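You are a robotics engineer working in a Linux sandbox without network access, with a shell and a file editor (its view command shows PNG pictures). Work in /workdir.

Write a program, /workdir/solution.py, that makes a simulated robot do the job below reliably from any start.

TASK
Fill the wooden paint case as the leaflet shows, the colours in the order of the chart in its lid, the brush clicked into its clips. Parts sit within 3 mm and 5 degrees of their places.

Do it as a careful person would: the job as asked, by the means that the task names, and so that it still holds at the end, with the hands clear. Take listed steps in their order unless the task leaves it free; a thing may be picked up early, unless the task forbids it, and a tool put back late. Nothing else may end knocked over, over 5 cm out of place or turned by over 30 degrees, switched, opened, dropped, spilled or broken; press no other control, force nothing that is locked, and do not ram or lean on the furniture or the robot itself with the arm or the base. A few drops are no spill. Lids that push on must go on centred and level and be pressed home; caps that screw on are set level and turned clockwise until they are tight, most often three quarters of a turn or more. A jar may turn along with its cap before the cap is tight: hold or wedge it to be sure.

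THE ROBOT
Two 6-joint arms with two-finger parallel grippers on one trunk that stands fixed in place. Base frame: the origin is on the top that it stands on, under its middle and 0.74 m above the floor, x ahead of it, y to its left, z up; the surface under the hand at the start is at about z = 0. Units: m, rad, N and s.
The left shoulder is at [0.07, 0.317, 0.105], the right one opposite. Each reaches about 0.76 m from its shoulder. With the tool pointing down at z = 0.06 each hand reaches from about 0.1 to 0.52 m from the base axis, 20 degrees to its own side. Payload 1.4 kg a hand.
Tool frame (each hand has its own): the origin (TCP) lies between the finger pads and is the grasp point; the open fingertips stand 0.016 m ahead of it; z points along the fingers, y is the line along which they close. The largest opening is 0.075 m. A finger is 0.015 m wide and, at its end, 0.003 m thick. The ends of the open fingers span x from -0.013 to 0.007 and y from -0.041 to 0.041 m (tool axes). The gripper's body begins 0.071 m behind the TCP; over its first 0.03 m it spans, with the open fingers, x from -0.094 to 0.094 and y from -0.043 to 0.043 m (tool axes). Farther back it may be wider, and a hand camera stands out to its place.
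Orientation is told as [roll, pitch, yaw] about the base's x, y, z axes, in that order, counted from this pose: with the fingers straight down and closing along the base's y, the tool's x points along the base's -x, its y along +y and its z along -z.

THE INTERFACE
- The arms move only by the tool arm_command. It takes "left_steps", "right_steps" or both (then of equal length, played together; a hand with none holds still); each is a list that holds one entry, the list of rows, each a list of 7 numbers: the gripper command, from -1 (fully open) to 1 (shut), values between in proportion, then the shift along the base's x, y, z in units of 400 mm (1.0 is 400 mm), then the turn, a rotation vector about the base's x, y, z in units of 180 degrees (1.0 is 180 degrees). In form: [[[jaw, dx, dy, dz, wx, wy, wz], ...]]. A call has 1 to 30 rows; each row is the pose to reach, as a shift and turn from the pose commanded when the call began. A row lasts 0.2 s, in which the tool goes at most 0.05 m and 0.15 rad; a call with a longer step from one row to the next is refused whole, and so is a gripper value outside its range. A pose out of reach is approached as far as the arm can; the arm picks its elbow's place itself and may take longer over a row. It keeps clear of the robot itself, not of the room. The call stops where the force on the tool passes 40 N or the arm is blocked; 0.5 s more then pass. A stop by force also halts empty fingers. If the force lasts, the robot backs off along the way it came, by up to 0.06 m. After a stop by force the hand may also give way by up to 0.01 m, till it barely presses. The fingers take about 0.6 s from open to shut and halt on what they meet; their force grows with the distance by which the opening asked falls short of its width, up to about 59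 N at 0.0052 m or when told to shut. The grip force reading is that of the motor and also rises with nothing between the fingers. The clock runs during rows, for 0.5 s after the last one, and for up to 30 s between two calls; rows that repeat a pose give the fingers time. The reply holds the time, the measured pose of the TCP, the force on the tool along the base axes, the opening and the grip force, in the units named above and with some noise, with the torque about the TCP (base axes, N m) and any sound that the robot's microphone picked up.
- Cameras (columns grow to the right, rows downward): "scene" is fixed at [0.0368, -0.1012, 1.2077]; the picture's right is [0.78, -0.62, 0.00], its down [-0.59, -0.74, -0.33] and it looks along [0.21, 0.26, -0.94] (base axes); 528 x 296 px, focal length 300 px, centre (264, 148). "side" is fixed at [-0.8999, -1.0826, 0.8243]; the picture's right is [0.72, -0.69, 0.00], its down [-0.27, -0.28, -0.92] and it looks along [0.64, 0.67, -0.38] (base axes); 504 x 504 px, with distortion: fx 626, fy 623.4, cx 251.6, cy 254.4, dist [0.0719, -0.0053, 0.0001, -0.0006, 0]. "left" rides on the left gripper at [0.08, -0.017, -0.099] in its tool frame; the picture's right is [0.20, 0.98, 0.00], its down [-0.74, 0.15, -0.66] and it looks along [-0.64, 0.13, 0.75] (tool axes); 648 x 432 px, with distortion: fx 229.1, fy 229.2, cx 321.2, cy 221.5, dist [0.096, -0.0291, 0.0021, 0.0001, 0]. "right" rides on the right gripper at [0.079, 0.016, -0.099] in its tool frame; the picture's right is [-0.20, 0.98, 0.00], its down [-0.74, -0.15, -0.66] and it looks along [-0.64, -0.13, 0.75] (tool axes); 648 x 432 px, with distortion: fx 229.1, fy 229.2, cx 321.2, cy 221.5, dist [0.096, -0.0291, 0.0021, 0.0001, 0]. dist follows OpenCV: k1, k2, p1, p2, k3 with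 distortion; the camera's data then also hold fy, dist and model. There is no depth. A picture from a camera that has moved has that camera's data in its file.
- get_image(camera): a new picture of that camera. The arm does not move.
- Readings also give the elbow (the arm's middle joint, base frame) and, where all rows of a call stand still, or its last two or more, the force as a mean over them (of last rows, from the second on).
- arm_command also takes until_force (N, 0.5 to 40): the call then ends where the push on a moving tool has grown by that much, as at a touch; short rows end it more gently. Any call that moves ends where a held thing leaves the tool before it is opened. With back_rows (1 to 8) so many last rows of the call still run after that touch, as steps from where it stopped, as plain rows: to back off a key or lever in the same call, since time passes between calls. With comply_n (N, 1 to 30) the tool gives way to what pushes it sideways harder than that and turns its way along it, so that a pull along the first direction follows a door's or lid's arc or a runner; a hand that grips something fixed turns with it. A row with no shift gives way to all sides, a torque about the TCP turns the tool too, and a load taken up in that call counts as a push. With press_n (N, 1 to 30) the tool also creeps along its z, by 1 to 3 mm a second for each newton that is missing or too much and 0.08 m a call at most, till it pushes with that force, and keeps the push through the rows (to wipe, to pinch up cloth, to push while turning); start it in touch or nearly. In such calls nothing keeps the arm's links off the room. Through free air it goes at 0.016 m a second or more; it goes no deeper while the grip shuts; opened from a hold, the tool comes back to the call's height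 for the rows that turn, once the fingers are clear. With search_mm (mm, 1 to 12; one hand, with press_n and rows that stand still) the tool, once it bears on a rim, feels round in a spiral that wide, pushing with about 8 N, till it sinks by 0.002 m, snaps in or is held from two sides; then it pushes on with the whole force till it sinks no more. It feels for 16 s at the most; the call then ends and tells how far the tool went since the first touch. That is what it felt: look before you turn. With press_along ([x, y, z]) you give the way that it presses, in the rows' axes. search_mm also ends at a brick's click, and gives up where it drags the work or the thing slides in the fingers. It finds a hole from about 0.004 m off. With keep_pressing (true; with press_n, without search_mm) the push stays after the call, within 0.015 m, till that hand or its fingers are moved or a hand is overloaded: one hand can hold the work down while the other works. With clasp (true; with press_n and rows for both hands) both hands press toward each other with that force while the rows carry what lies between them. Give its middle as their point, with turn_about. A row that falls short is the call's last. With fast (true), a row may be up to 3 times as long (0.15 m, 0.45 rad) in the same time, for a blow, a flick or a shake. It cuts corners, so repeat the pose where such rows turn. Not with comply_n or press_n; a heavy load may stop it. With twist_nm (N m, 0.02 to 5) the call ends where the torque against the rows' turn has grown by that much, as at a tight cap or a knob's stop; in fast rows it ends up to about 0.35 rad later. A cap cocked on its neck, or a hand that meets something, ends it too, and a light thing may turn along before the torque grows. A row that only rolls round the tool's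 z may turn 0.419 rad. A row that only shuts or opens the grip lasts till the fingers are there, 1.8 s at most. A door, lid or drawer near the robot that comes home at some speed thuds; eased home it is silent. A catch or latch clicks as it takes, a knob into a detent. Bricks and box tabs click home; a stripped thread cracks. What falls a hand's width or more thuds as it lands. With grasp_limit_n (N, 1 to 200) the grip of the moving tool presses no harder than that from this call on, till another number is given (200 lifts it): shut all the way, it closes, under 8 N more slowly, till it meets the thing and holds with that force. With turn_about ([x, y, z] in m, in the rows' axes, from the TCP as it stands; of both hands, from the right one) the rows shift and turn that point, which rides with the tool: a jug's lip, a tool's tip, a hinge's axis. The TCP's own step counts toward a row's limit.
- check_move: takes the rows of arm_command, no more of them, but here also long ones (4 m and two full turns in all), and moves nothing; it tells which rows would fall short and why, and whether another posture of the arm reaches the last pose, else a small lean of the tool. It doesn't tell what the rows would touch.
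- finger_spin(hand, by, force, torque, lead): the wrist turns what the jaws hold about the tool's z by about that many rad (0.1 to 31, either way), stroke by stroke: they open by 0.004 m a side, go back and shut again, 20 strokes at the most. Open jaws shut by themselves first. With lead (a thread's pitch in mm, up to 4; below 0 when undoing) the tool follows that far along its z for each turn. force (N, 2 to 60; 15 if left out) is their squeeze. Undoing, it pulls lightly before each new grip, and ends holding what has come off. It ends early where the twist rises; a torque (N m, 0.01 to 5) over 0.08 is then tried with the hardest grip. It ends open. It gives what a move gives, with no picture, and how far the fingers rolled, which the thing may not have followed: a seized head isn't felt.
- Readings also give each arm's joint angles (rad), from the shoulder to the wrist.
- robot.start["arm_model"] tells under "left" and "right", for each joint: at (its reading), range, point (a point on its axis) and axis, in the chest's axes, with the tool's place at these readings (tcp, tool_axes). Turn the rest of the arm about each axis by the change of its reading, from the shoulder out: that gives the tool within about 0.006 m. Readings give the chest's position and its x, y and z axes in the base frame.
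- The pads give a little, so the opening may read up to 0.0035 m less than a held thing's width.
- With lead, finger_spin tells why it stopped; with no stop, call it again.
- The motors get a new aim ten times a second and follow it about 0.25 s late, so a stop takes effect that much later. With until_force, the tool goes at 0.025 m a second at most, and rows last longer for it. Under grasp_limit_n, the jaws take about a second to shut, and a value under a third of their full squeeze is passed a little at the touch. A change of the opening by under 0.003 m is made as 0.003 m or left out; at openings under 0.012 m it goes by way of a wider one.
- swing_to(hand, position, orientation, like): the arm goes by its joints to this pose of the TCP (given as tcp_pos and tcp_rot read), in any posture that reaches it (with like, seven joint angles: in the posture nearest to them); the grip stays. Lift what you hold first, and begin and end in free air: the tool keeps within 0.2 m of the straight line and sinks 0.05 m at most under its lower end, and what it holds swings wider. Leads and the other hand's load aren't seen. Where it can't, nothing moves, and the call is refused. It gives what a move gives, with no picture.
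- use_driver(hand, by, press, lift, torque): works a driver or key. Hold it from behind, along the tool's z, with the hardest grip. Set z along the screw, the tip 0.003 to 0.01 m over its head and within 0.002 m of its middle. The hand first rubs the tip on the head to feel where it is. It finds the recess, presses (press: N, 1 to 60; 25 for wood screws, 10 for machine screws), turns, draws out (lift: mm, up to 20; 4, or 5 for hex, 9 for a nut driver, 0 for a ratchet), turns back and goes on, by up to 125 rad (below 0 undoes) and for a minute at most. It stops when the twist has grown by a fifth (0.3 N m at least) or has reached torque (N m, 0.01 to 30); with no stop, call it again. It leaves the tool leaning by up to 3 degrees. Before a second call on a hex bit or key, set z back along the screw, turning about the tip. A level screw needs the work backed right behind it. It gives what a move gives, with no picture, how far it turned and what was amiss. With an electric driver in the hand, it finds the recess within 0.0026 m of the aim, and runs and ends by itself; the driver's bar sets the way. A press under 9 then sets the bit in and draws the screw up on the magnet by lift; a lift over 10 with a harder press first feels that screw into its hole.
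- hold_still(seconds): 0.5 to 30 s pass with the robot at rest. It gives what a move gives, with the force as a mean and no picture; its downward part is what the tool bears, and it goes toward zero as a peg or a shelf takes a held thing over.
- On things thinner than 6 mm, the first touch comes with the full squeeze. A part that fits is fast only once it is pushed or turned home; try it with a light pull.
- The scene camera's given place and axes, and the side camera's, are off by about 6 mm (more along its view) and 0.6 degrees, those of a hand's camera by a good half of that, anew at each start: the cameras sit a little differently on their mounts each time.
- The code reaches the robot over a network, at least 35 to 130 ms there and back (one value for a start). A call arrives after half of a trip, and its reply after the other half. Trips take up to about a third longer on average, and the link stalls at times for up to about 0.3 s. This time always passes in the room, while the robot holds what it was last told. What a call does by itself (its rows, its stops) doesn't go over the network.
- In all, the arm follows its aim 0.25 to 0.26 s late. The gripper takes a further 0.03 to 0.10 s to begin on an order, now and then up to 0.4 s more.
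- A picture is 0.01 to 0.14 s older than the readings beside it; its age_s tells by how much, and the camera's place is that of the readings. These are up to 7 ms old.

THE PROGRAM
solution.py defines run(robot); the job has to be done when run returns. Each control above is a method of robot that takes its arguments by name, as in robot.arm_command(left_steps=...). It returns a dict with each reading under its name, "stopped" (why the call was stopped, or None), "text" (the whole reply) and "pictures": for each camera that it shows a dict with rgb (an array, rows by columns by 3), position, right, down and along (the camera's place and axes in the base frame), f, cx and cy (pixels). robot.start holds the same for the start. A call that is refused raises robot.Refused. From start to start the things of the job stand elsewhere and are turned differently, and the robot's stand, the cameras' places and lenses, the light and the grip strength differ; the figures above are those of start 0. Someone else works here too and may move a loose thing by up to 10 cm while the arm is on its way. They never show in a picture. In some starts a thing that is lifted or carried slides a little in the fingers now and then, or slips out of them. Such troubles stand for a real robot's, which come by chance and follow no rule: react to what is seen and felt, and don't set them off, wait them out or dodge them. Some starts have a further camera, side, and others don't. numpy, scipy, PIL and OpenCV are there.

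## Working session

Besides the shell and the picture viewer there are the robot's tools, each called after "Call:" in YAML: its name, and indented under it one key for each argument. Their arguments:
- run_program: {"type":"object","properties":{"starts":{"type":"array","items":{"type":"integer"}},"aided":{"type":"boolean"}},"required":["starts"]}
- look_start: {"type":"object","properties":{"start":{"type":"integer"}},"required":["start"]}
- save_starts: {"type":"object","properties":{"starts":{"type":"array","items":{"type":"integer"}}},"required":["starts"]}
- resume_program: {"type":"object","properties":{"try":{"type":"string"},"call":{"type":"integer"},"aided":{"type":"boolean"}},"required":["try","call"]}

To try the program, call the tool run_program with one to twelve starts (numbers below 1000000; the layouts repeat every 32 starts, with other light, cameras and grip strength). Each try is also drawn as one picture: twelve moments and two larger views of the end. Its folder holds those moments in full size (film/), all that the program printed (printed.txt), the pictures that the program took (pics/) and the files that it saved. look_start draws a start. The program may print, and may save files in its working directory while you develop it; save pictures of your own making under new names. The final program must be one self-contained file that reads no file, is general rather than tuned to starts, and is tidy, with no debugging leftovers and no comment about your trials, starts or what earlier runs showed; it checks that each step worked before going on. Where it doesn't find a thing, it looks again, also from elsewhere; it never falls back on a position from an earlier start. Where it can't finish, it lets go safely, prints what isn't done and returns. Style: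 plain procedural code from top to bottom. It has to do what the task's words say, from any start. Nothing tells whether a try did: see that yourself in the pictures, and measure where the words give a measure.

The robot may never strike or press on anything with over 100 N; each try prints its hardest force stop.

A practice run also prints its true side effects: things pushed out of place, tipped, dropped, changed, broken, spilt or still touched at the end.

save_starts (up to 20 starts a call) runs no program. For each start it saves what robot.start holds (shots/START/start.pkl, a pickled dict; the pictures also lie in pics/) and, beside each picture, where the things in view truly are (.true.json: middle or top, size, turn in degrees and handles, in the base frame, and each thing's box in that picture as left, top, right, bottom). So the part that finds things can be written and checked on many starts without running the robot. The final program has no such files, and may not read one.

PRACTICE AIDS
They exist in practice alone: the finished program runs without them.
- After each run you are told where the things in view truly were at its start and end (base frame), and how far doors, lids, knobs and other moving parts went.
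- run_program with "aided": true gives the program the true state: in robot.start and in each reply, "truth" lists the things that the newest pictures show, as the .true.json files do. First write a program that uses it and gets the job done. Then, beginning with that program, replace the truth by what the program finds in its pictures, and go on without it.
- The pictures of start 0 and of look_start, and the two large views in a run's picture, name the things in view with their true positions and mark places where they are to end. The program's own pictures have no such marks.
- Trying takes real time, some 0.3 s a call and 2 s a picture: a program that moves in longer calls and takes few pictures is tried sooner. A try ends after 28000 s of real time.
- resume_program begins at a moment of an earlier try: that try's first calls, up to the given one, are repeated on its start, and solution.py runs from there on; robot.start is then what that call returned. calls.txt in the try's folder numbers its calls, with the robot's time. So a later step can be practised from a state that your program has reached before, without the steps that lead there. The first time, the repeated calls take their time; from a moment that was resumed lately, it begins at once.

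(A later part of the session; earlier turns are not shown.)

```bash
cd /workdir; cat src/d_move.py src/e_view.py
```

```text
# ---------------------------------------------------------------- moving

world = Bag()


class Trouble(Exception):
    """A step did not go as planned."""


def read_tool(reply, name):
    turn = Rotation.from_euler('xyz', reply[name + '_tcp_rot']).as_rotvec()
    return motion(np.r_[reply[name + '_tcp_pos'], turn]) @ DOWN


def note(reply):
    world.heard += str(reply.get('heard', ''))
    for arm in world.arms:
        q = joints_for(arm.base, read_tool(reply, arm.name))
        arm.way = np.clip(arm.way + (q[0] - arm.q[0]) / (.1 * DEG), -1, 1)
        arm.q, arm.width = q, reply[arm.name + '_grip_width']
        arm.force = np.array(reply[arm.name + '_contact_force'])
    return reply


def swing(arm, q):
    """Go a short way by the joints; this also sets the commanded posture afresh."""
    T = links(arm.base, q)[-1]
    angles = Rotation.from_matrix((T @ DOWN)[:3, :3]).as_euler('xyz')
    note(world.robot.swing_to(hand=arm.name, position=T[:3, 3].tolist(), orientation=angles.tolist()))
    arm.aim = q


def play(arm, postures, opening=None, **options):
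    """Command these postures, a row each."""
    if opening is not None:
        arm.opening = float(np.clip(opening, 0, FULL_OPEN))
    for k in range(0, len(postures), 30):
        part = np.array(postures[k:k + 30])
        start, tools = links(arm.base, arm.aim)[-1], links(arm.base, part)[-1]
        rows = np.c_[np.full(len(part), 1 - 2 * arm.opening / FULL_OPEN), (tools - start)[:, :3, 3] / .4,
                     twist(tools @ inv(start))[:, 3:] / np.pi]
        reply = note(world.robot.arm_command(**{arm.name + '_steps': [rows.tolist()]}, **options))
        for step in np.diff(np.vstack([arm.aim, part]), axis=0):
            arm.drag = np.clip(arm.drag + step, -FRICTION, FRICTION)
        arm.aim = part[-1]
        if reply['stopped']:
            arm.aim, arm.astray = arm.q, True
            raise Trouble(f"the {arm.name} arm was stopped: {reply['stopped']}")
    return reply


def eased(arm, a, b, pace=.04):
    """Postures from a to b that start and end gently, at most pace metres a row."""
    tools = links(arm.base, np.linspace(a, b, 21))[-1]
    steps = twist(inv(tools[:-1]) @ tools[1:])
    rows = int(20 * max(norm(steps[:, :3]).max() / pace, norm(steps[:, 3:]).max() / (3.3 * pace)) * np.pi / 2) + 1
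    return list(a + (b - a) * (.5 - .5 * np.cos(np.linspace(0, np.pi, rows + 1)[1:, None])))


def standing(skip=()):
    """Blocks of the robot's stand and of all things whose places are known."""
    return BLOCKS['stand'] + [b for name, thing in world.things.items() if name not in skip and thing.pose is not None
                              for b in placed(thing.kind, thing.pose)]


def obstacles(arm, skip=()):
    """What an arm has to keep clear of while the other one is folded aside."""
    other = shift(.05, -.29 * arm.side, 0)
    walls = [block((0, 400), (-2000, 2000), (0, 2000), pose=spin(2, angle) @ shift(distance, 0, 0))
             for angle, distance in zip(WALL_ANGLES, world.table_reach)]
    return standing(skip) + walls + [block((-65, 65), (-65, 65), (0, 480), 65, other),
                                            block((-130, 130), (-130, 130), (200, 520), 130, other)]


WALL_ANGLES = np.arange(-60, 31, 7.5) * DEG
WALL_NORMALS = np.array([np.cos(WALL_ANGLES), np.sin(WALL_ANGLES)])
JOINT_WEIGHTS = np.array([1, 1, .8, .5, .5, .25])


def route(arm, goal, room):
    """Postures that lead to the goal in straight legs; room(q) tells the clearance."""
    ends = np.array([np.clip(arm.aim, LOWER, UPPER), goal])
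    end_room = np.minimum(room(ends), .015) - .002

    def free(q):
        away = norm((q[:, None] - ends) * JOINT_WEIGHTS)
        return room(q) >= np.minimum(.015, (end_room + .04 * away).min(1))

    def open_leg(a, b):
        return free(np.linspace(a, b, 3 + int(norm((b - a) * JOINT_WEIGHTS) / .02))[1:-1]).all()

    if open_leg(*ends):
        return [goal]
    for count in (120, 400):
        share = np.clip(RANDOM.uniform(-1, 2, (count, 1)), 0, 1)
        spread = RANDOM.uniform(.03, .5, (count, 1))
        nodes = ends[0] + share * (ends[1] - ends[0])
        nodes += spread * (RANDOM.normal(size=(count, 6)) * [.4, .4, .4, .5, .3, .6] + [0, -.7, -.1, 0, 0, 0])
        nodes = np.clip(nodes, LOWER + .03, UPPER - .03)
        nodes = np.vstack([ends, nodes[free(nodes)]])
        cost = norm((nodes[:, None] - nodes) * JOINT_WEIGHTS) ** 1.3 + .15
        checked = set()
        for _ in range(count):
            length, before = dijkstra(cost, indices=1, return_predecessors=True)
            if np.isinf(length[0]):
                break
            path = [0]
            while path[-1] != 1:
                path.append(before[path[-1]])
            for i, j in zip(path, path[1:]):
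                if (i, j) not in checked and not open_leg(nodes[i], nodes[j]):
                    cost[i, j] = cost[j, i] = np.inf
                    break
                checked.add((i, j))
            else:
                return list(nodes[path[1:]])
    return None


def room_for(arm):
    """Clearance for travel. Until the tall things are known, the hand keeps high and near its base."""
    blocks = obstacles(arm, skip=[arm.held and arm.held.name])
    load = apply(arm.held.in_hand, surface_points(arm.held.kind)) if arm.held else None
    case = world.things['case']
    if world.surveyed and case.pose is not None:
        return lambda q: clearance(arm, q, arm.width, blocks, load, floor=.035)
    if case.last is not None:
        blocks = blocks + placed('case', case.last)
    return lambda q: np.minimum(clearance(arm, q, arm.width, blocks, load, floor=.175),
                                .37 - norm((links(arm.base, q)[-1] - arm.base)[:, :2, 3]))


def note_sag(arm, weight):
    """At rest in free air, learn how far the joints stand off their command, friction aside."""
    arm.sag = arm.sag + weight * (np.clip(arm.aim - arm.q - arm.drag, -.03, .03) - arm.sag)


def park(arm):
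    if not arm.parked:
        travel(arm, np.array([1.1 * arm.side, -.42, 1.72, 1.45, 0, 0]))
        arm.parked = True


def travel(arm, goal, opening=None):
    if arm.parked:
        for other in world.arms:
            park(other)
    path = route(arm, goal, room_for(arm))
    if path is None:
        raise Trouble(f'no free way for the {arm.name} arm')
    arm.parked = False
    play(arm, [q for a, b in zip([arm.aim] + path, path) for q in eased(arm, a, b)] + path[-1:], opening)
    note_sag(arm, .8)


def wake_up(robot):
    """Set up the arms, raise them clear of everything on the table and fold them aside."""
    world.robot, world.arms, world.heard = robot, [], ''
    for name, side in (('left', 1), ('right', -1)):
        mount = inv(read_tool(robot.start, name)) @ camera_pose(robot.start['pictures'][name])
        world.arms.append(Bag(name=name, side=side, base=shift(.06, .3 * side, 0), mount=mount, cal=np.zeros(30), way=0,
                              q=np.zeros(6), sag=np.zeros(6), drag=np.zeros(6), opening=FULL_OPEN,
                              held=None, parked=False, astray=False))
    note(robot.start)
    for arm in world.arms:
        swing(arm, np.clip(arm.q - [0, .42, 0, 0, 0, 0], LOWER + .05, UPPER - .05))
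    for arm in world.arms:
        park(arm)


# ---------------------------------------------------------------- pictures

def camera_pose(picture):
    u, _, vt = np.linalg.svd(np.array([picture['right'], picture['down'], picture['along']], float).T)
    T = shift(*picture['position'])
    T[:3, :3] = u @ vt
    return T


def true_mount(arm):
    return arm.mount @ motion(arm.cal[24:])


def as_view(picture, arm=None):
    view = Bag(arm=arm, rgb=picture['rgb'].astype(np.float32), pose=camera_pose(picture), slip=np.zeros(6),
               focal=np.array([picture['f'], picture.get('fy', picture['f'])]),
               centre=np.array([picture['cx'], picture['cy']]), lens=np.array(picture.get('dist', np.zeros(5)), float))
    if arm:
        view.q = joints_for(arm.base, view.pose @ inv(arm.mount))
        view.torque, view.way, view.width = gravity(view.q), arm.way, arm.width
        view.pose = true_tool(arm, view.q) @ true_mount(arm)
    view.mask = open_area(view)
    sort_colours(view)
    return view


def hidden(eyes, points, blocks):
    """Whether a block stands between each eye and each point."""
    covered = np.zeros((len(eyes), len(points)), bool)
    for pose, half, _ in blocks:
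        a, b = apply(inv(pose), eyes)[:, None], apply(inv(pose), points)
        t = (np.array([-half, half])[:, None, None] - a) / (b - a + 1e-12)
        enter, leave = t.min(0).max(-1), t.max(0).min(-1)
        covered |= (enter < leave) & (enter < 1) & (leave > 0)
    return covered


def sight_quality(cameras, points, blocks=()):
    """How well each camera pose shows each point of the table, from 0 to 1."""
    P = apply(inv(cameras), points)
    x, y = np.abs(P[..., 0]) / np.maximum(P[..., 2], 1e-3), P[..., 1] / np.maximum(P[..., 2], 1e-3)
    inside = (P[..., 2] > .05) & (x < 1.1) & (y > -.75) & ((y < -.22) | (x > .75) & (y < .3))
    steep = (cameras[:, None, 2, 3] - points[:, 2]) / norm(P)
    quality = inside * np.clip((steep - .45) / .3, 0, 1) * np.minimum(1, (.36 / norm(P)) ** 3)
    return quality * ~hidden(cameras[:, :3, 3], points, blocks)


def tall_blocks(but=None):
    things = [world.things[name] for name in ('case', 'leaflet') if name != but]
    return [b for thing in things if thing.pose is not None for b in placed(thing.kind, thing.pose)]


def best_outlooks(arm, points, weights):
    """Free postures from which the hand camera sees most of the points, with their scores."""
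    q = RANDOM.uniform([-1.8, -.6, .6, .3, -.7, -1.95], [1.8, 1.2, 2.4, 1.48, .7, 1.95], (6000, 6))
    tools = true_tool(arm, q)
    keep = (tools[:, 2, 3] > .07) & (tools[:, 2, 3] < .3) & (tools[:, 0, 3] > .08)
    q, cameras = q[keep], tools[keep] @ true_mount(arm)
    order = np.argsort(-(sight_quality(cameras, points) @ weights))[:700]
    order = order[room_for(arm)(q[order]) > .015][:200]
    scores = sight_quality(cameras[order], points, tall_blocks()) @ weights
    scores *= 1 - .05 * norm((q[order] - arm.aim) * JOINT_WEIGHTS)
    return [(scores[k], arm, q[order[k]]) for k in np.argsort(-scores)[:3]]


UNSEEN, TABLE, PALE, WOOD, PINK, GREEN, OTHER = range(7)


def tints(rgb):
    """Warmth, greenness and brightness on a log scale."""
    L = np.log(rgb + 8)
    return np.stack([L[..., 0] - L[..., 2], L[..., 1] - (L[..., 0] + L[..., 2]) / 2, L[..., 1]], -1)


def sort_colours(view):
    """Label the pixels by their colour, taken relative to the table: the bluest large area."""
    tint = tints(cv2.blur(view.rgb, (2, 2)) / 2 + cv2.blur(view.rgb, (2, 2), anchor=(0, 0)) / 2)
    plain = tint[(view.mask > 0) & (np.abs(tint[..., 1]) < .12) & (tint[..., 2] > 4.3)]
    earlier = [v.table for v in world.views if v.arm is view.arm]
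    view.table = np.median(earlier, 0) if earlier else np.array([-.3, .02, 4.95])
    if len(plain) > 5000:
        table = np.median(plain[np.abs(plain[:, 0] - np.percentile(plain[:, 0], 12)) < .06], 0)
        if len(earlier) < 4 or abs(table[0] - view.table[0]) < .13:
            view.table = table
    warm, green, bright = np.moveaxis(tint - view.table, -1, 0)
    view.labels = np.uint8(np.select(
        [view.mask == 0, (np.abs(warm) < .12) & (np.abs(green) < .07) & (bright > -1.), green > .22 + np.maximum(warm, 0),
         (warm > .5) & (green < -.17), warm > .48, (warm > .12) & (np.abs(green) < .09) & (bright > -.25)],
        [UNSEEN, TABLE, GREEN, PINK, WOOD, PALE], OTHER))


def extend_table(view):
    """The wall stands at the table's edge, so the arms keep within the table as far as it has been seen."""
    table = cv2.morphologyEx(np.uint8(view.labels == TABLE), cv2.MORPH_OPEN, np.ones((5, 5), np.uint8))
    _, parts, stats, _ = cv2.connectedComponentsWithStats(table)
    spots = np.argwhere(((stats[:, 4] > .25 * stats[1:, 4].max(initial=1))[parts] * table)[::2, ::2])[:, ::-1] * 2.
    if len(spots):
        points, steep = on_level(view, spots, 0)
        reach = points[steep > .45, :2] @ WALL_NORMALS
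        world.table_reach = np.maximum(world.table_reach, reach.max(0, initial=0))
```

```bash
cd /workdir; cat src/f_fit.py src/g_find.py
```

```text
# ---------------------------------------------------------------- edges of the things (mm)
# A row holds a point, the edge's direction, the outward direction, and the contrast:
# 1 if the inner side is the brighter, -1 if the darker, 0 if that varies.

def line(a, b, outward, contrast, step=3):
    a, b = np.array(a, float), np.array(b, float)
    length = norm(b - a)
    points = a + np.linspace(1.5, length - 1.5, max(3, int(length / step)))[:, None] * (b - a) / length
    return np.c_[points * MM, np.tile(np.r_[(b - a) / length, outward, contrast], (len(points), 1))]


def rectangle(x, y, half_x, half_y, z, contrast, step=3):
    return np.vstack([edge for s in (-1, 1) for edge in (
        line([x - half_x, y + s * half_y, z], [x + half_x, y + s * half_y, z], [0, s, 0], contrast, step),
        line([x + s * half_x, y - half_y, z], [x + s * half_x, y + half_y, z], [s, 0, 0], contrast, step))])


def circle(x, y, radius, z, contrast, count=32):
    a = np.arange(count) * 2 * np.pi / count
    c, s, zero = np.cos(a), np.sin(a), 0 * a
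    return np.c_[np.c_[x + radius * c, y + radius * s, z + zero] * MM, -s, c, zero, c, s, zero, contrast + zero]


def moved_edges(T, edges):
    return np.c_[apply(T, edges[:, :3]), edges[:, 3:6] @ T[:3, :3].T, edges[:, 6:9] @ T[:3, :3].T, edges[:, 9]]


WELLS = [(30 * k - 90, y) for y in (38, -38) for k in range(7)]
SWATCHES = [(30 * k - 122, z) for z in (114.7, 51.2) for k in range(7)]
BRUSH_OUTLINE = [(-85, 1.55), (-35, 3.85), (41, 3.7), (64, 3.3), (70, 3.95), (77, 2.5), (85, .2)]
CHART_PLANE = LID @ shift(0, 20.6 * MM, 0) @ spin(0, 90.35 * DEG)
EDGES = {
    'case': np.vstack([rectangle(0, 0, 148, 76, 26, 0, 7), rectangle(0, 0, 142.3, 70.1, 26, -1, 7),
                       line([78, -70, 19.5], [78, 70, 19.5], [-1, 0, 0], 0, 6), rectangle(110, -50, 20.6, 7.6, 19.5, -1, 5),
                       circle(110, 46, 20.6, 19.5, -1, 20), circle(110, -2, 20.6, 19.5, -1, 20)]
                      + [moved_edges(CHART_PLANE, rectangle(x, z, 12.4, 19.7, 0, -1, 9)) for x, z in SWATCHES[:13]]),
    'insert': np.vstack([rectangle(0, 0, 109.4, 69.4, 10, 1, 6)]
                        + [rectangle(x, y, 12.45, 18.4, 10, -1, 6) for x, y in WELLS]),
    'dipper': np.vstack([circle(0, 0, 20, 34, 1), circle(0, 0, 19, 34, -1)]),
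    'eraser': np.vstack([rectangle(0, 0, 19.75, 6.65, 25.6, 0, 2)]),
    'brush': np.vstack([line([x, s * r, 0], [next_x, s * next_r, 0], [0, s, 0], 0)
                        for (x, r), (next_x, next_r) in zip(BRUSH_OUTLINE, BRUSH_OUTLINE[1:]) for s in (-1, 1)]
                       + [line([40.6, -3, 3.5], [40.6, 3, 3.5], [1, 0, 0], -1, 1), line([63, -3, 3.1], [63, 3, 3.1], [1, 0, 0], 1, 1),
                          line([-85.2, -2, 0], [-85.2, 2, 0], [-1, 0, 0], 0, 1)]),
}

# The share of a thing's edge points that a picture has to bear out.
SUPPORT = {'case': .55, 'insert': .55, 'pan': .42, 'dipper': .42, 'eraser': .7, 'brush': .6}


def edges_of(kind, seen):
    """A thing's edges when it has this pose in the camera's frame; outlines change with the side it is seen from."""
    eye = inv(seen)[:3, 3]
    if kind == 'brush':
        return moved_edges(spin(0, np.arctan2(-eye[1], eye[2])), EDGES[kind])
    if kind != 'pan':
        return EDGES[kind]
    edges = []
    for k, (x, y) in enumerate([(12, 18), (18, 12)] * 2):
        side = spin(2, k * np.pi / 2)
        _, out, up = eye @ side[:3, :3] / MM - [0, y, 15]
        z = 15 if out > 0 else 15.9
        edges.append(moved_edges(side, line([2 - x, y - 2, z], [x - 2, y - 2, z], [0, 1, 0], -1)))
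        if out > -up:
            edges.append(moved_edges(side, line([-x, y, 14.8], [x, y, 14.8], [0, 1, 0], 1)))
    return np.vstack(edges)


def finger_edges(width):
    edges = []
    for s in (-1, 1):
        def at(x, y, z):
            return [x, s * (width / 2 / MM + y), z]
        knee = at(7.41, 7.07, -12.25)
        edges += [line(at(7.15, 2.41, 15.1), knee, [0, s, 0], -1, 2), line(knee, at(7.83, 17.36, -37.97), [0, s, 0], -1, 2),
                  line(at(-9.5, 0, 10.57), at(-27.5, 0, -13.84), [0, -s, 0], -1, 2),
                  line(at(7.23, -1.1, 14.22), at(7.23, 2.7, 14.22), [0, 0, 1], -1)]
    return np.vstack(edges)


# ---------------------------------------------------------------- fitting a thing's edges to a picture

def pixels(view, P):
    """Pixels of points that are given in the camera's frame."""
    z = np.maximum(P[..., 2], 1e-4)
    x, y = P[..., 0] / z, P[..., 1] / z
    r = np.minimum(x * x + y * y, 3.)
    k1, k2, p1, p2, _ = view.lens
    gain = 1 + r * (k1 + k2 * r)
    return np.stack([x * gain + 2 * p1 * x * y + p2 * (r + 2 * x * x),
                     y * gain + 2 * p2 * x * y + p1 * (r + 2 * y * y)], -1) * view.focal + view.centre


def project(view, points):
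    return pixels(view, apply(inv(view.pose), points))


def on_level(view, uv, z):
    """Where the rays of these pixels meet the height z, and how steeply."""
    rays = cv2.undistortPoints(((np.reshape(uv, (-1, 1, 2)) - view.centre) / view.focal), np.eye(3), view.lens)[:, 0]
    rays = np.c_[rays, np.ones(len(rays))] @ view.pose[:3, :3].T
    return view.pose[:3, 3] + rays * (z - view.pose[2, 3]) / np.minimum(rays[:, 2:], -1e-3), -rays[:, 2] / norm(rays)


def sample(image, uv, border=cv2.BORDER_REPLICATE):
    rows = np.clip(uv, -99, 9999).reshape(-1, uv.shape[-2], 2).astype(np.float32)
    return cv2.remap(image, rows, None, cv2.INTER_LINEAR, borderMode=border).reshape(uv.shape[:-1] + image.shape[2:])


def open_area(view):
    """Mask of the picture without the hand itself."""
    mask = np.pad(np.ones(np.array(view.rgb.shape[:2]) - 8, np.uint8), 4)
    if view.arm:
        points = finger_points(view.width)[:, :3].reshape(2, -1, 8, 3)
        parts = [finger[k:k + 2].reshape(-1, 3) for finger in points for k in range(len(finger) - 1)]
        for part in parts + [grid([-.096, .003], np.linspace(-.05, .05, 5), [-.057, -.085])]:
            hull = cv2.convexHull(np.int32(np.round(pixels(view, apply(inv(true_mount(view.arm)), part)))))
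            cv2.fillConvexPoly(mask, hull, 0)
        mask = cv2.erode(mask, np.ones((5, 5), np.uint8))
    return mask


def in_sight(view, points, blocks=(), slack=.0012):
    shrunk = [(pose, half - slack - .15 * np.array([r, r, 0]), r) for pose, half, r in blocks]
    seen = sample(view.mask, project(view, points), cv2.BORDER_CONSTANT) > 0
    return seen & (apply(inv(view.pose), points)[:, 2] > .03) & ~hidden(view.pose[None, :3, 3], points, shrunk)[0]


def edge_profiles(view, T, edges, reach):
    """Edge strength across each edge point, and how the point moves across with the pose T (in the camera's frame)."""
    E = moved_edges(T, edges)
    uv = pixels(view, E[:, :3])
    along = pixels(view, E[:, :3] + E[:, 3:6] * 1e-4) - uv
    along /= norm(along)[:, None] + 1e-12
    across = along[:, ::-1] * [1, -1]
    across *= np.where(((pixels(view, E[:, :3] + E[:, 6:9] * 1e-4) - uv) * across).sum(1) < 0, -1, 1)[:, None]
    slope = ((pixels(view, apply(T @ motion(np.eye(6) * 1e-5), edges[:, :3])) - uv) * across).sum(2).T / 1e-5
    offsets = np.arange(-reach - 1, reach + 1.1, .5)
    strip = sum(sample(view.rgb, (uv + k * along)[:, None] + offsets[:, None] * across[:, None]) for k in (-1, 0, 1)) / 3
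    step = strip[:, :-4] - strip[:, 4:]
    strength = np.where(edges[:, 9:] == 0, norm(step) / 1.7, step.mean(2) * edges[:, 9:])
    return offsets[2:-2], strength, slope


def fit_edges(view, T, edges, spread):
    """Fit a pose in the camera's frame that is known to within spread (a 6 x 6 root of its covariance).

    Returns the pose, the share of the edge points that were found, and the picture's evidence:
    rows and residuals that weigh a small change of the pose.
    """
    guess = T
    slope = edge_profiles(view, T, edges, 1)[2]
    reach = int(np.clip(2.5 * np.percentile(norm(slope @ spread), 90), 3, 40))
    offsets, strength, slope = edge_profiles(view, T, edges, reach)
    best, scale = np.zeros(6), 1.
    for _ in range(1 + int(np.log2(reach / 2))):
        width = 1 + 2 * int(reach * scale / 6)
        smooth = cv2.dilate(np.sqrt(np.clip(strength, 3, 40)).astype(np.float32), np.ones((1, width), np.uint8))
        tries = np.vstack([best, best + scale * RANDOM.normal(size=(1200, 6))])
        index = np.clip(np.round((tries @ (slope @ spread).T + reach) * 2).astype(int), 0, len(offsets) - 1)
        best = tries[(smooth[np.arange(len(edges)), index].mean(1) - .03 * (tries ** 2).sum(1)).argmax()]
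        scale /= 2
    T = T @ motion(spread @ best)
    to_prior = np.linalg.inv(spread)
    for reach in (3, 2.5, 2, 1.5, 1.5):
        offsets, strength, slope = edge_profiles(view, T, edges, reach + .5)
        peaks = (strength[:, 1:-1] >= strength[:, :-2]) & (strength[:, 1:-1] > strength[:, 2:])
        k = (peaks * np.minimum(strength[:, 1:-1], 40) * np.exp(-(offsets[1:-1] / reach) ** 2)).argmax(1)
        a, b, c = (strength[np.arange(len(k)), k + j] for j in range(3))
        miss = offsets[k + 1] + .25 * np.clip((a - c) / np.minimum(a - 2 * b + c, -1e-6), -1, 1)
        found = peaks[np.arange(len(k)), k] & (b > 4)
        weight = found * np.minimum(b / 15, 1) / (1 + (miss / (.45 * reach)) ** 2) ** 2
        weight *= min(1, 6 / np.sqrt(len(edges))) / .4 ** 2
        rows = np.c_[slope, edges[:, 9]]
        info = rows.T @ (rows * weight[:, None]) + np.diag([0] * 6 + [1 / .3 ** 2])
        pull = rows.T @ (weight * miss)
        info, pull = info[:6, :6] - np.outer(info[6, :6], info[6, :6]) / info[6, 6], pull[:6] - info[6, :6] * pull[6] / info[6, 6]
        change = np.linalg.solve(info + to_prior.T @ to_prior, pull - to_prior.T @ to_prior @ twist(inv(guess) @ T))
        T = T @ motion(change)
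    root = np.linalg.cholesky(info + np.eye(6)).T
    return Bag(pose=T, support=(found & (np.abs(miss) < 1.2)).mean(), root=root,
               residual=np.linalg.solve(root.T, pull - info @ change))


def adjoint(T):
    """Carries a small motion of the frame T over to the frame that T is given in."""
    A = np.zeros(T.shape[:-2] + (6, 6))
    A[..., :3, :3] = A[..., 3:, 3:] = T[..., :3, :3]
    A[..., :3, 3:] = np.cross(T[..., :3, 3, None], T[..., :3, :3], axis=-2)
    return A


def spread_of(sideways, upward, tilt, turn):
    return np.diag([sideways * MM, sideways * MM, upward * MM, tilt * DEG, tilt * DEG, turn * DEG])


# ---------------------------------------------------------------- calibration

def calibrate(rounds=3):
    """Adjust the arms' calibration, the cameras' poses and the things' poses to all sightings together."""
    views, sightings = world.views, world.sightings
    bodies = list({id(s.body): s.body for s in sightings if s.body}.values())
    place = {id(x): 60 + 6 * k for k, x in enumerate(views + bodies)}
    for _ in range(rounds):
        spread = np.concatenate([CALIBRATION_SPREAD] * 2 + [VIEW_SPREAD] * len(views) + [BODY_SPREAD] * len(bodies))
        state = np.concatenate([a.cal for a in world.arms] + [v.slip for v in views] + [b.error for b in bodies])
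        info, pull = np.diag(spread ** -2.), -state / spread ** 2
        slopes = pose_views()
        for s in sightings:
            view, arm = s.view, s.view.arm
            first = 30 * world.arms.index(arm)
            columns = np.arange(first, first + 30)
            if s.body:
                seen = inv(view.pose) @ s.body.pose
                slope = np.hstack([-adjoint(inv(seen)) @ slopes[id(view)], np.eye(6)])
                columns = np.r_[columns, place[id(view)] + np.arange(6), place[id(s.body)] + np.arange(6)]
            else:
                seen = inv(true_mount(arm))
                slope = np.c_[np.zeros((6, 24)), -adjoint(inv(seen))]
            s.miss = s.residual - s.root @ twist(inv(s.pose) @ seen)
            slope = s.root @ slope / (1 + s.miss @ s.miss / world.leniency) ** .75
            info[np.ix_(columns, columns)] += slope.T @ slope
            pull[columns] += slope.T @ s.miss / (1 + s.miss @ s.miss / world.leniency) ** .75
        change = np.linalg.solve(info * spread * spread[:, None], pull * spread) * spread
        for k, arm in enumerate(world.arms):
            arm.cal = arm.cal + change[30 * k:30 * k + 30]
        for view in views:
            view.slip = view.slip + change[place[id(view)]:][:6]
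        for body in bodies:
            step = change[place[id(body)]:][:6]
            body.pose, body.error = body.pose @ motion(step), body.error + step * (BODY_SPREAD < .01)
        world.leniency = max(12, world.leniency / 3)
    pose_views()


VIEW_SPREAD = np.array([.0004] * 3 + [.0015] * 3)
BODY_SPREAD = np.array([1, 1, .0001, .001, .001, 10])


def pose_views():
    """Bring the views' poses up to date; returns how each changes with its arm's calibration and its own slip."""
    slopes = {}
    for arm in world.arms:
        views = [v for v in world.views if v.arm is arm]
        if views:
            q, torque, way, slip = (np.array([getattr(v, key) for v in views]) for key in ('q', 'torque', 'way', 'slip'))
            poses = np.array([links(arm.base @ motion(cal[18:24]), q + joint_errors(cal, torque, way))[-1]
                              @ motion(slip) @ arm.mount @ motion(cal[24:])
                              for cal in arm.cal + np.vstack([np.zeros(30), np.eye(30) * 1e-6])])
            change = twist(inv(poses[0]) @ poses[1:]) / 1e-6
            for k, view in enumerate(views):
                view.pose = poses[0, k]
                slopes[id(view)] = np.c_[change[:, k].T, adjoint(inv(true_mount(arm)))]
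    return slopes


def paint_patches(view):
    """Plain patches of the size of a pan's paint: their rough poses and colours."""
    smooth = cv2.GaussianBlur(np.sqrt(view.rgb + 10) * 2, (0, 0), .8)
    ripple = np.sqrt((cv2.Sobel(smooth, cv2.CV_32F, 1, 0) ** 2 + cv2.Sobel(smooth, cv2.CV_32F, 0, 1) ** 2).sum(2))
    patches = []
    for limit in (3, 5, 8, 13):
        count, labels, stats, _ = cv2.connectedComponentsWithStats(np.uint8(ripple < limit), connectivity=4)
        for k in np.flatnonzero((stats[:, 4] > 20) & (stats[:, 4] < 9000)):
            x, y, w, h, _ = stats[k]
            inside = labels[y:y + h, x:x + w] == k
            grown = cv2.dilate(np.pad(np.uint8(inside), 2), np.ones((3, 3), np.uint8))
            outline = max(cv2.findContours(grown, cv2.RETR_EXTERNAL, cv2.CHAIN_APPROX_NONE)[0], key=len)[:, 0] + [x - 2, y - 2]
            points, steep = on_level(view, outline, .016)
            points = np.float32(points[:, :2] / MM)
            centre, (a, b), angle = cv2.minAreaRect(points)
            short, long = sorted((a, b))
            pose = flat(centre[0] * MM, centre[1] * MM, (angle + 90 * (a > b)) * DEG)
            if (steep.min() > .4 and 12 < short < 28 and max(23, 1.2 * short) < long < 42
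                    and cv2.contourArea(points) > .78 * a * b and view.mask[y:y + h, x:x + w][inside].all()
                    and all(norm((pose - p.pose)[:2, 3]) > .012 for p in patches)):
                patches.append(Bag(pose=pose, colour=np.median(view.rgb[y:y + h, x:x + w][inside], 0)))
    return patches


# ---------------------------------------------------------------- finding things by their colours

def probes(points, *labels):
    """Points of a thing (mm) with the colours that they may show."""
    return np.array(points, float) * MM, np.isin(np.arange(7), labels)


def outline(half_x, half_y, z, count=4):
    along = np.linspace(-1, 1, count)
    return np.vstack([grid(along * half_x, [-half_y, half_y], [z]), grid([-half_x, half_x], along[1:-1] * half_y, [z])])


def on_lid(x, y, z):
    return apply(LID, grid(x, y, z) * MM) / MM


def on_sheet(y, z):
    return apply(SHEET, grid([0], y, z) * MM) / MM


ROUND = circle(0, 0, 1, 0, 0, 12)[:, :3] / MM
PROBES = {
    'case': [probes(np.vstack([outline(143, 72, 24, 5), outline(100, 30, 10, 3)]), WOOD, PINK),
             probes(on_lid([-140, -50, 50, 140], [12], [146]), WOOD, PINK),
             probes(np.vstack([grid([-120, -40, 40, 120], [-88], [12]), grid([-160, 160], [-50, 0, 50], [12])]), TABLE)],
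    'leaflet': [probes(on_sheet(np.linspace(-202, 202, 6), [10, 30]), PALE), probes(on_sheet([-202, 202], [80, 160, 240]), PALE),
                probes(on_sheet([-135, -100, -65, 80, 120], [70]), WOOD, PINK, OTHER),
                probes(grid([-7, -25], np.linspace(-200, 200, 5), [0]), TABLE),
                probes(grid([5, 20], [218, 235], [6]), TABLE), probes(grid([5, 20], [-218, -235], [6]), TABLE)],
    'insert': [probes(np.vstack([outline(106, 66, 10, 5), outline(70, 12, 10, 3)]), PALE),
               probes(np.vstack([outline(116, 76, 6, 5), outline(130, 90, 6)]), TABLE, WOOD)],
    'eraser': [probes(np.vstack([outline(18, 5, 25), outline(18, 5, 12, 2)]), PINK),
               probes(np.vstack([outline(24, 12, 27), outline(26, 14, 10, 2)]), TABLE, PALE, WOOD, OTHER)],
    'dipper': [probes(np.vstack([ROUND * 17.5, ROUND[::3] * 8]) + [0, 0, 34], PALE, OTHER),
               probes(ROUND * 23 + [0, 0, 34], TABLE, WOOD)],
    'brush': [probes(grid([-50, -30, -10, 10, 30], [0], [0]), GREEN), probes(grid(np.linspace(-78, 37, 12), [0], [0]), GREEN, OTHER),
              probes(grid([45, 55, 65, 75], [0], [0]), WOOD, PINK),
              probes(np.vstack([grid([-75, -55, 55, 75], [-7, 7], [0]), grid([-91, 91], [0], [0])]), TABLE, PALE)],
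}


def agreement(kind, views, poses):
    """For each pose and each group of probes, how well the views bear it out (0.5 where unseen)."""
    points = apply(poses, np.vstack([p for p, _ in PROBES[kind]]))
    allowed = np.vstack([np.tile(a, (len(p), 1)) for p, a in PROBES[kind]])
    votes, count = np.zeros((2,) + points.shape[:2])
    centres = poses[:, :3, 3] + [0, 0, .015]
    for view in views:
        ray = view.pose[:3, 3] - centres
        weight = np.minimum(1, (.3 / norm(ray)) ** 2) * np.clip(ray[:, 2] / norm(ray) / .3 - 1, 0, 1)
        use = np.flatnonzero((weight > .05) & ~hidden(view.pose[None, :3, 3], centres, tall_blocks(kind))[0])
        P = apply(inv(view.pose), points[use])
        uv = np.clip(pixels(view, P) + .5, 0, np.array(view.labels.shape[::-1]) - 1).astype(int)
        labels = view.labels[uv[..., 1], uv[..., 0]] * (P[..., 2] > .03)
        votes[use] += weight[use, None] * allowed[np.arange(len(allowed)), labels]
        count[use] += weight[use, None] * (labels > 0)
    share = (votes + .02) / (count + .04)
    ends = np.cumsum([len(p) for p, _ in PROBES[kind]])
    return np.stack([group.mean(1) for group in np.split(share, ends[:-1], 1)], 1)


def vacant(poses, name):
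    """Whether these poses lie on the table and off all other things."""
    balls = np.c_[poses[:, :2, 3], np.full(len(poses), .008), np.full(len(poses), .005)]
    on_table = (poses[:, :2, 3] @ WALL_NORMALS < world.table_reach - .06 * (name == 'leaflet')).all(1)
    return (distances(balls[:, None], standing(skip=[name])) > 0) & on_table & (poses[:, 0, 3] > -.1)


def search(thing, views, rest=np.eye(4), near=None):
    """The pose, resting as given, in which the views show this thing best, and its agreement."""
    points, allowed = PROBES[thing.kind][0]
    points = apply(rest, points)
    seeds = []
    for view in views:
        spots = np.argwhere(allowed[view.labels[::2, ::2]])[:, ::-1] * 2.
        if len(spots):
            ground, steep = on_level(view, spots[RANDOM.integers(len(spots), size=min(2000, 3 * len(spots)))], points[:, 2].mean())
            seeds += list(ground[steep > .4])
    seeds = np.reshape(seeds, (-1, 3))
    yaws = RANDOM.uniform(-np.pi, np.pi, len(seeds)) / (3 if thing.kind == 'leaflet' else 1)
    anchor = points[RANDOM.integers(len(points), size=len(seeds))]
    poses = flat(seeds[:, 0], seeds[:, 1], yaws) @ shift(-anchor[:, 0], -anchor[:, 1], 0)
    if near is not None:
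        poses = poses[norm(poses[:, :2, 3] - near[:2, 3]) < .16]
    poses = RANDOM.permutation(poses[vacant(poses, thing.name)])[:4000] if len(poses) else poses
    if not len(poses):
        return None, 0
    scores = agreement(thing.kind, views, poses @ rest).mean(1)
    size = np.ptp(points[:, :2], axis=0).max()
    for step, keep in enumerate((40, 30, 20, 10, 6, 4, 3, 2, 1)):
        poses = poses[np.argsort(-scores)[:keep]]
        jolt = RANDOM.normal(size=(3, len(poses), 20 + 6 * step)) * .65 ** step
        jolt[:, :, 0] = 0
        tries = poses[:, None] @ flat(.12 * size * jolt[0], .12 * size * jolt[1], .3 * jolt[2])
        scores = agreement(thing.kind, views, tries.reshape(-1, 4, 4) @ rest).mean(1) * vacant(tries.reshape(-1, 4, 4), thing.name)
        scores = scores.reshape(tries.shape[:2])
        poses, scores = tries[np.arange(len(poses)), scores.argmax(1)], scores.max(1)
    return poses[0] @ rest, scores[0]


# The colours of the chart, in its order, as they look where the table looks like TABLE_COLOUR.
CHART = {'yellow': (221, 194, 37), 'orange': (222, 111, 47), 'red': (197, 56, 52), 'pink': (215, 99, 146),
         'purple': (89, 54, 131), 'blue': (57, 78, 155), 'teal': (52, 145, 144), 'green': (70, 132, 67),
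         'gold': (190, 142, 59), 'beige': (214, 185, 143), 'brown': (104, 71, 58), 'grey': (124, 124, 127),
         'black': (41, 40, 39), 'white': (229, 225, 218)}
TABLE_COLOUR = np.array([128, 142, 156.])


def colour_misfit(view, rgb):
    """How far a colour in this view is from each colour of the chart."""
    warm, green, bright = view.table - tints(TABLE_COLOUR)
    balanced = (rgb + 8) / np.exp([bright - green + warm / 2, bright, bright - green - warm / 2])
    return norm((tints(balanced + 14) - tints(np.array(list(CHART.values())) + 22.)) * [1, 1.3, .8])


def labels_at(view, points):
    uv = np.clip(project(view, points) + .5, 0, np.array(view.labels.shape[::-1]) - 1).astype(int)
    return view.labels[uv[..., 1], uv[..., 0]]


def loose_pans(view):
    """Pans that stand on the table in this view, each with its pose and its colour."""
    pans = []
    for patch in paint_patches(view):
        around = labels_at(view, apply(patch.pose, outline(22, 28, 12, 5) * MM))
        if (around == TABLE).sum() >= max(5, .45 * (around != UNSEEN).sum()):
            seen = inv(view.pose) @ patch.pose
            fit = fit_edges(view, seen, edges_of('pan', seen), spread_of(2, 4, 2, 6))
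            misfit = colour_misfit(view, patch.colour)
            if fit.support > (.45 if misfit[-1] == misfit.min() else .75):
                pans.append(Bag(view=view, seen=fit.pose, support=fit.support, misfit=misfit))
    return pans
```

```bash
cd /workdir; cat src/h_survey.py src/i_plan.py
```

```text
# ---------------------------------------------------------------- looking over the table

CELLS = grid(np.arange(.02, .8, .035), np.arange(-.84, .85, .035), [.01])


def look(arm):
    return as_view(world.robot.get_image(camera=arm.name)['pictures'][arm.name], arm)


def measure(view, thing, pose, spread):
    """Fit a thing that is thought to be at this pose; None if too little of it is in sight."""
    edges = edges_of(thing.kind, inv(view.pose) @ pose)
    seen = in_sight(view, apply(pose, edges[:, :3]), standing(skip=[thing.name]) + placed(thing.kind, pose))
    if seen.sum() < 16:
        return None
    fit = fit_edges(view, inv(view.pose) @ pose, edges[seen], spread)
    fit.view, fit.share, fit.place = view, seen.mean(), view.pose @ fit.pose
    return fit


def level(pose, z=0.):
    return flat(pose[0, 3], pose[1, 3], heading(pose), z)


def missing():
    return [thing for thing in world.things.values() if thing.pose is None and thing.kind in SUPPORT]


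def find_thing(thing, views):
    """Search for a thing by its colours, and make sure of it by its edges."""
    for height in (.017, .004) if thing.kind == 'brush' else (0,):
        pose, score = search(thing, views, shift(0, 0, height))
        if score < .75:
            continue
        if thing.kind == 'leaflet':
            return pose
        nearest = sorted(views, key=lambda view: norm((view.pose - pose)[:3, 3]))[:7]
        fits = [measure(view, thing, pose, spread_of(4, 1.5, .5, 4)) for view in nearest]
        fits = [fit for fit in fits if fit and fit.share > .3 and fit.support > SUPPORT[thing.kind]]
        if fits:
            return level(max(fits, key=lambda fit: fit.share * fit.support).place, height)
    return None


def find_pans(views):
    """Give the colours that are missing to the pans that stand where nothing is known to be."""
    pans = [pan for view in views for pan in view.pans if abs((view.pose @ pan.seen)[2, 3]) < .009]
    pans.sort(key=lambda pan: norm(pan.seen[:3, 3]) / pan.support)
    groups = []
    for pan in pans:
        pose = level(pan.view.pose @ pan.seen)
        near = [group for group in groups if norm((group.pose - pose)[:2, 3]) < .022]
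        if near:
            near[0].misfits.append(pan.misfit)
        elif vacant(pose[None], None)[0]:
            groups.append(Bag(pose=pose, misfits=[pan.misfit]))
    wanted = [k for k, name in enumerate(CHART) if world.things[name].pose is None]
    if groups and wanted:
        cost = np.array([np.median(group.misfits, 0)[wanted] + .08 / len(group.misfits) for group in groups])
        for i, j in zip(*linear_sum_assignment(np.minimum(cost, .45))):
            if cost[i, j] < .45:
                world.things[list(CHART)[wanted[j]]].pose = groups[i].pose


def identify(views):
    for view in views:
        if not hasattr(view, 'pans'):
            view.pans = loose_pans(view)
    for thing in missing():
        pose = None if thing.kind == 'pan' else find_thing(thing, views)
        if pose is not None:
            thing.pose = pose if thing.last is None else thing.last
            set_pose(thing, pose)
            if thing.kind == 'brush' and pose[2, 3] > .01:
                world.things['rest'].pose = level(pose)
    find_pans(views)


def look_further(arms, views, weights):
    """Take one more picture, of the wanted part of the table that these views show worst."""
    if views:
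        weights = weights * (1 - .7 * sight_quality(np.array([v.pose for v in views]), CELLS, tall_blocks())).prod(0)
    outlooks = [outlook for arm in arms for outlook in best_outlooks(arm, CELLS, weights)]
    for _, arm, q in sorted(outlooks, key=lambda outlook: -outlook[0]):
        try:
            travel(arm, q, None if arm.held else FULL_OPEN)
        except Trouble:
            continue
        views.append(look(arm))
        return


def within_reach(arms):
    """Weights for the table's cells: things lie mostly in front of the arms."""
    distance = np.min([norm(CELLS - arm.base[:3, 3]) for arm in arms], 0)
    on_table = (CELLS[:, :2] @ WALL_NORMALS < world.table_reach).all(1)
    return on_table * np.clip((.74 - distance) / .2, 0, 1) * np.clip((.82 - np.abs(CELLS[:, 1])) / .3, 0, 1)


def calibrate_on_colours():
    """First calibration: the fingers show how each camera sits, and pans of one colour are the same pan."""
    for view in world.views:
        fit = fit_edges(view, inv(true_mount(view.arm)), finger_edges(view.width), spread_of(3, 3, .25, .25))
        if fit.support > .6:
            world.sightings.append(Bag(**vars(fit), view=view, body=None))
    world.leniency = 3e4
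    calibrate(3)
    for view in world.views:
        view.mask = open_area(view)
        view.pans = loose_pans(view)
    for k in range(len(CHART)):
        pans = [pan for view in world.views for pan in view.pans if pan.misfit.argmin() == k]
        if len(pans) > 1:
            poses = np.array([pan.view.pose @ pan.seen for pan in pans])
            apart = norm(poses[:, None, :2, 3] - poses[:, :2, 3])
            middle = np.minimum(apart, .08).sum(1).argmin()
            body = Bag(pose=level(poses[middle]), error=np.zeros(6))
            for pan, pose, distance in zip(pans, poses, apart[middle]):
                if distance < .08:
                    seen = pan.seen @ spin(2, np.pi * (np.cos(heading(pose) - heading(body.pose)) < 0))
                    fit = fit_edges(pan.view, seen, edges_of('pan', seen), spread_of(1, 6, 3, 3))
                    world.sightings.append(Bag(**vars(fit), view=pan.view, body=body))
    world.leniency = 3e4
    calibrate(12)


def contents():
    return [thing for thing in world.things.values() if thing.done]


def set_pose(thing, pose):
    """The case and what sits in it move as one."""
    group = [world.things['case']] + contents()
    change = pose @ inv(thing.pose)
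    for other in group if any(thing is member for member in group) else [thing]:
        other.pose = change @ other.pose


def lose(thing):
    thing.last = thing.last if thing.pose is None else thing.pose
    thing.pose, thing.body, thing.done = None, None, False


def add_sightings(view, spread):
    """Note where this view shows the things that stand on the table; returns those that should be in it but are not."""
    gone = []
    for thing in world.things.values():
        if thing.kind in SUPPORT and thing.pose is not None and not thing.done and not thing.held:
            far = norm((view.pose - thing.pose)[:3, 3])
            if thing.body is None and thing.kind in ('case', 'insert', 'pan') and abs(thing.pose[2, 3]) < .004:
                thing.body = Bag(pose=level(thing.pose), error=np.zeros(6))
            fit = far < .55 and measure(view, thing, thing.body.pose if thing.body else thing.pose, spread)
            if fit and thing.body and fit.support > .6 and fit.share > .3:
                world.sightings.append(Bag(**vars(fit), body=thing.body))
            elif fit and fit.support < .7 * SUPPORT[thing.kind] and fit.share > .7 and far < .26:
                gone.append(thing)
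    return gone


def recalibrate(rounds):
    calibrate(rounds)
    for thing in world.things.values():
        if thing.body:
            set_pose(thing, thing.body.pose)


def calibrate_on_things():
    """Second calibration, on every thing that has been found in every picture that shows it."""
    world.sightings, world.leniency = [s for s in world.sightings if not s.body], 300
    for thing in world.things.values():
        thing.body = None
    for view in world.views:
        add_sightings(view, spread_of(2, 2, .7, 2))
    recalibrate(6)


def learn_from(view):
    """Refine the calibration on a picture taken at work, and notice things that have been moved."""
    for thing in world.things.values():
        if thing.body and norm((thing.pose - thing.body.pose)[:2, 3]) > .005:
            thing.body = None
    world.views.append(view)
    gone = add_sightings(view, spread_of(3, 3, .7, 2))
    if len(world.views) > 60:
        old = world.views.pop(30)
        world.sightings = [s for s in world.sightings if s.view is not old]
    world.leniency = 100
    recalibrate(3)
    view.pose = true_tool(view.arm, view.q) @ true_mount(view.arm)
    for thing in gone:
        lose(thing)
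    if gone:
        identify([view])


def survey():
    """Calibrate the arms and find all things."""
    for arm in world.arms:
        views = []
        for _ in range(9):
            look_further([arm], views, within_reach([arm]) * (CELLS[:, 1] * arm.side > -.2))
            world.views += views[-1:]
    calibrate_on_colours()
    for view in world.views:
        extend_table(view)
    leaflet = world.things['leaflet']
    for attempt in range(10):
        for name in CHART:
            world.things[name].pose = None
        identify(world.views)
        if leaflet.pose is None:
            leaflet.pose = find_thing(leaflet, world.views)
        world.surveyed = world.things['case'].pose is not None and (leaflet.pose is not None or attempt > 3)
        calibrate_on_things()
        if world.surveyed and not missing():
            break
        look_further(world.arms, world.views, within_reach(world.arms))


def around(pose, radius=.1):
    return np.exp(-(norm(CELLS - pose[:3, 3]) / radius) ** 2)


# ---------------------------------------------------------------- planning how a part gets to its place

HOVER = .035
PICK_GAP, PLACE_GAP, SLACK = .008, .002, .002
CASE_PLAY = .042  # how far the case may end from where it stood
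SMALL = ('pan', 'dipper', 'eraser')
LIFTS = np.array([0, .01, .022, HOVER])
HOME, AGAINST, DIPPED, READY, ABOVE = range(5)


def seat(kind, parent, place, depth, leads, tilt, dip, ready, turn=0):
    """The ways into a place in the parent (mm, degrees), each as the poses from HOME to ABOVE and one for drawing back.

    The places have hardly any play. So a part comes down short of its place with its leading end
    tilted in, slides on until that end meets the wall, and levels out along that wall.
    """
    stages = np.array([[.5, 0, 0], [1.5, dip, 1], [-2.5, dip, 1], [-2.5, ready, 1], [-2.5, HOVER / MM, 1], [0, 25, 0]])
    stages = shift(stages[:, 0] * MM * (tilt > 0), 0, stages[:, 1] * MM) @ spin(1, stages[:, 2] * tilt * DEG)
    home = flat(place[0] * MM, place[1] * MM, 0, place[2] * MM)
    return Bag(parent=parent, home=home @ spin(2, turn * DEG), depth=depth * MM, leads=np.repeat(leads, len(TURNS[kind])) * DEG,
               paths=np.array([home @ spin(2, lead * DEG) @ stages @ spin(2, (turn - lead) * DEG) @ same
                               for lead in leads for same in TURNS[kind]]))


SEATS = {'insert': seat('insert', 'case', (-32.3, 0, 6.5), 13, [180], 1, 12, 25),
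         **{name: seat('pan', 'insert', (x, y, 4), 6, (90, 270), 8, 3.7, 12) for name, (x, y) in zip(CHART, WELLS)},
         'first dipper': seat('dipper', 'case', (110, 46, 7.6), 12, (0, 90, 180, 270), 8, 11.5, 18),
         'second dipper': seat('dipper', 'case', (110, -2, 7.6), 12, (0, 90, 180, 270), 8, 11.5, 18),
         'eraser': seat('eraser', 'case', (110, -50, 7.6), 12, (0, 180), 8, 9.4, 18),
         'brush': seat('brush', 'insert', (0, 0, 28), 6, [0], 0, 6, 11, turn=180)}


def along(way, distance):
    return shift(*np.moveaxis(way * distance, -1, 0))


def strain(arm, tools, widths, blocks, slack=0.):
    """Cost of each series of tool poses: it rises near obstacles and joint limits, and is infinite beyond them."""
    widths = np.broadcast_to(widths, tools.shape[:-3])
    cost = np.zeros(widths.shape)
    for stage in np.moveaxis(tools, -3, 0):
        live = np.isfinite(cost)
        q = readings_for(arm, stage[live])
        room, margin = clearance(arm, q, widths[live], blocks), np.minimum(q - LOWER, UPPER - q).min(-1)
        here = 3 * np.exp(-np.maximum(room, -slack) / .002) + 3 * np.exp(-np.abs(margin) / .04) + np.abs(q[:, 4])
        cost[live] = np.maximum(cost[live], np.where((room > -slack) & (margin > .02 * (not slack)), here, np.inf))
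    return cost


def ways_out(tools):
    """Straight up, or back along the fingers."""
    return np.stack([np.broadcast_to([0., 0., 1.], tools.shape[:-2] + (3,)), -tools[..., :3, 2]])


def pick_costs(arm, thing, poses, grips, blocks):
    """Costs of picking the part up, by way out, pose, turn and grip; and the tool poses."""
    tools = poses[:, None, None] @ TURNS[thing.kind][:, None] @ grips['pose']
    series = along(ways_out(tools)[..., None, :], LIFTS[:, None]) @ tools[..., None, :, :]
    return strain(arm, series, grips['width'] + PICK_GAP, blocks) + grips['cost'], tools


def put_costs(arm, paths, grips, blocks, slack=0.):
    """Costs of following each path with each grip."""
    return strain(arm, paths[:, None] @ grips['pose'][:, None], grips['width'] + PLACE_GAP, blocks, slack)


def seat_paths(thing):
    place = SEATS[thing.name]
    return world.things[place.parent].pose @ place.paths


def seat_costs(arm, thing):
    return put_costs(arm, seat_paths(thing), GRIPS[thing.kind], obstacles(arm, [thing.name])).min(0)


def free_spots(thing):
    """Paths down to some free spots of the table, and what it costs to take the part on from each to its seat."""
    reach = np.min([norm(CELLS - arm.base[:3, 3]) for arm in world.arms], 0)
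    cells = RANDOM.permutation(CELLS[(reach > .17) & (reach < .45) & (CELLS[:, 0] > .12) & (np.abs(CELLS[:, 1]) < .5)])
    yaws = np.arange(0, {'dipper': 1, 'brush': 360}.get(thing.kind, 180), 30) * DEG
    poses = flat(cells[:, :1], cells[:, 1:2], yaws, .004 * (thing.kind == 'brush'))
    points = apply(poses, surface_points(thing.kind))
    blocks = standing([thing.name]) + [block((-160, 160), (-135, 0), (0, 30), pose=world.things['case'].pose)]
    room = distances(np.concatenate([points, 0 * points[..., :1]], -1), blocks)
    poses = poses.reshape(-1, 4, 4)[np.argsort(-room.ravel(), kind='stable')[:min((room > .012).sum(), 20 * len(yaws))]]
    onward = 40 + 100 * norm((poses - seat_paths(thing)[0, HOME])[:, :2, 3])
    for arm in world.arms:
        to_seat = seat_costs(arm, thing)
        useful = np.argsort(to_seat + GRIPS[thing.kind]['cost'])[:min(8, np.isfinite(to_seat).sum())]
        if len(useful) and len(poses):
            cost = pick_costs(arm, thing, poses, GRIPS[thing.kind][useful], obstacles(arm, [thing.name]))[0]
            onward = np.minimum(onward, (cost + to_seat[useful]).min((0, 2, 3)))
    return shift(0, 0, LIFTS) @ poses[:, None], onward


def best_pick(thing, grips, later_costs):
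    """The cheapest way to pick the part up, given what it costs to go on with each grip; None if there is none."""
    best = None
    for arm in world.arms:
        pose = level(thing.pose, thing.pose[2, 3])
        cost, tools = pick_costs(arm, thing, pose[None], grips, obstacles(arm, [thing.name]))
        least = cost.min((0, 1, 2))
        useful = np.argsort(least)[:min(30, np.isfinite(least).sum())]
        if len(useful):
            cost = cost[..., useful] + later_costs(arm, useful)
            way, _, turn, k = np.unravel_index(cost.argmin(), cost.shape)
            if cost.min() < (best.cost if best else np.inf):
                tool = tools[0, turn, useful[k]]
                best = Bag(arm=arm, cost=cost.min(), hold=inv(pose) @ tool, width=grips['width'][useful[k]], way=ways_out(tool)[way])
    return best


def plan_pick(thing, direct=True):
    """Take the part straight to its seat if that is easy enough, or else to a spot where it can be gripped anew."""
    grips = GRIPS[thing.kind]
    pick = best_pick(thing, grips, lambda arm, useful: seat_costs(arm, thing)[useful]) if direct else None
    if pick:
        pick.spots = None
        if pick.cost < 7:
            return pick
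    paths, onward = free_spots(thing)

    def by_spot(arm, useful):
        put = put_costs(arm, (paths[:, None] @ TURNS[thing.kind][:, None]).reshape(-1, len(LIFTS), 4, 4), grips[useful],
                        obstacles(arm, [thing.name]))
        return (put + np.repeat(onward, len(TURNS[thing.kind]))[:, None]).min(0, initial=np.inf) + 3

    detour = best_pick(thing, grips, by_spot)
    if not pick and not detour and thing.kind in SMALL:
        grips = rough_grips(thing.kind)
        detour = best_pick(thing, grips, by_spot)
    if detour and (not pick or detour.cost < pick.cost):
        pick, pick.spots = detour, (paths, onward)
    return pick
```

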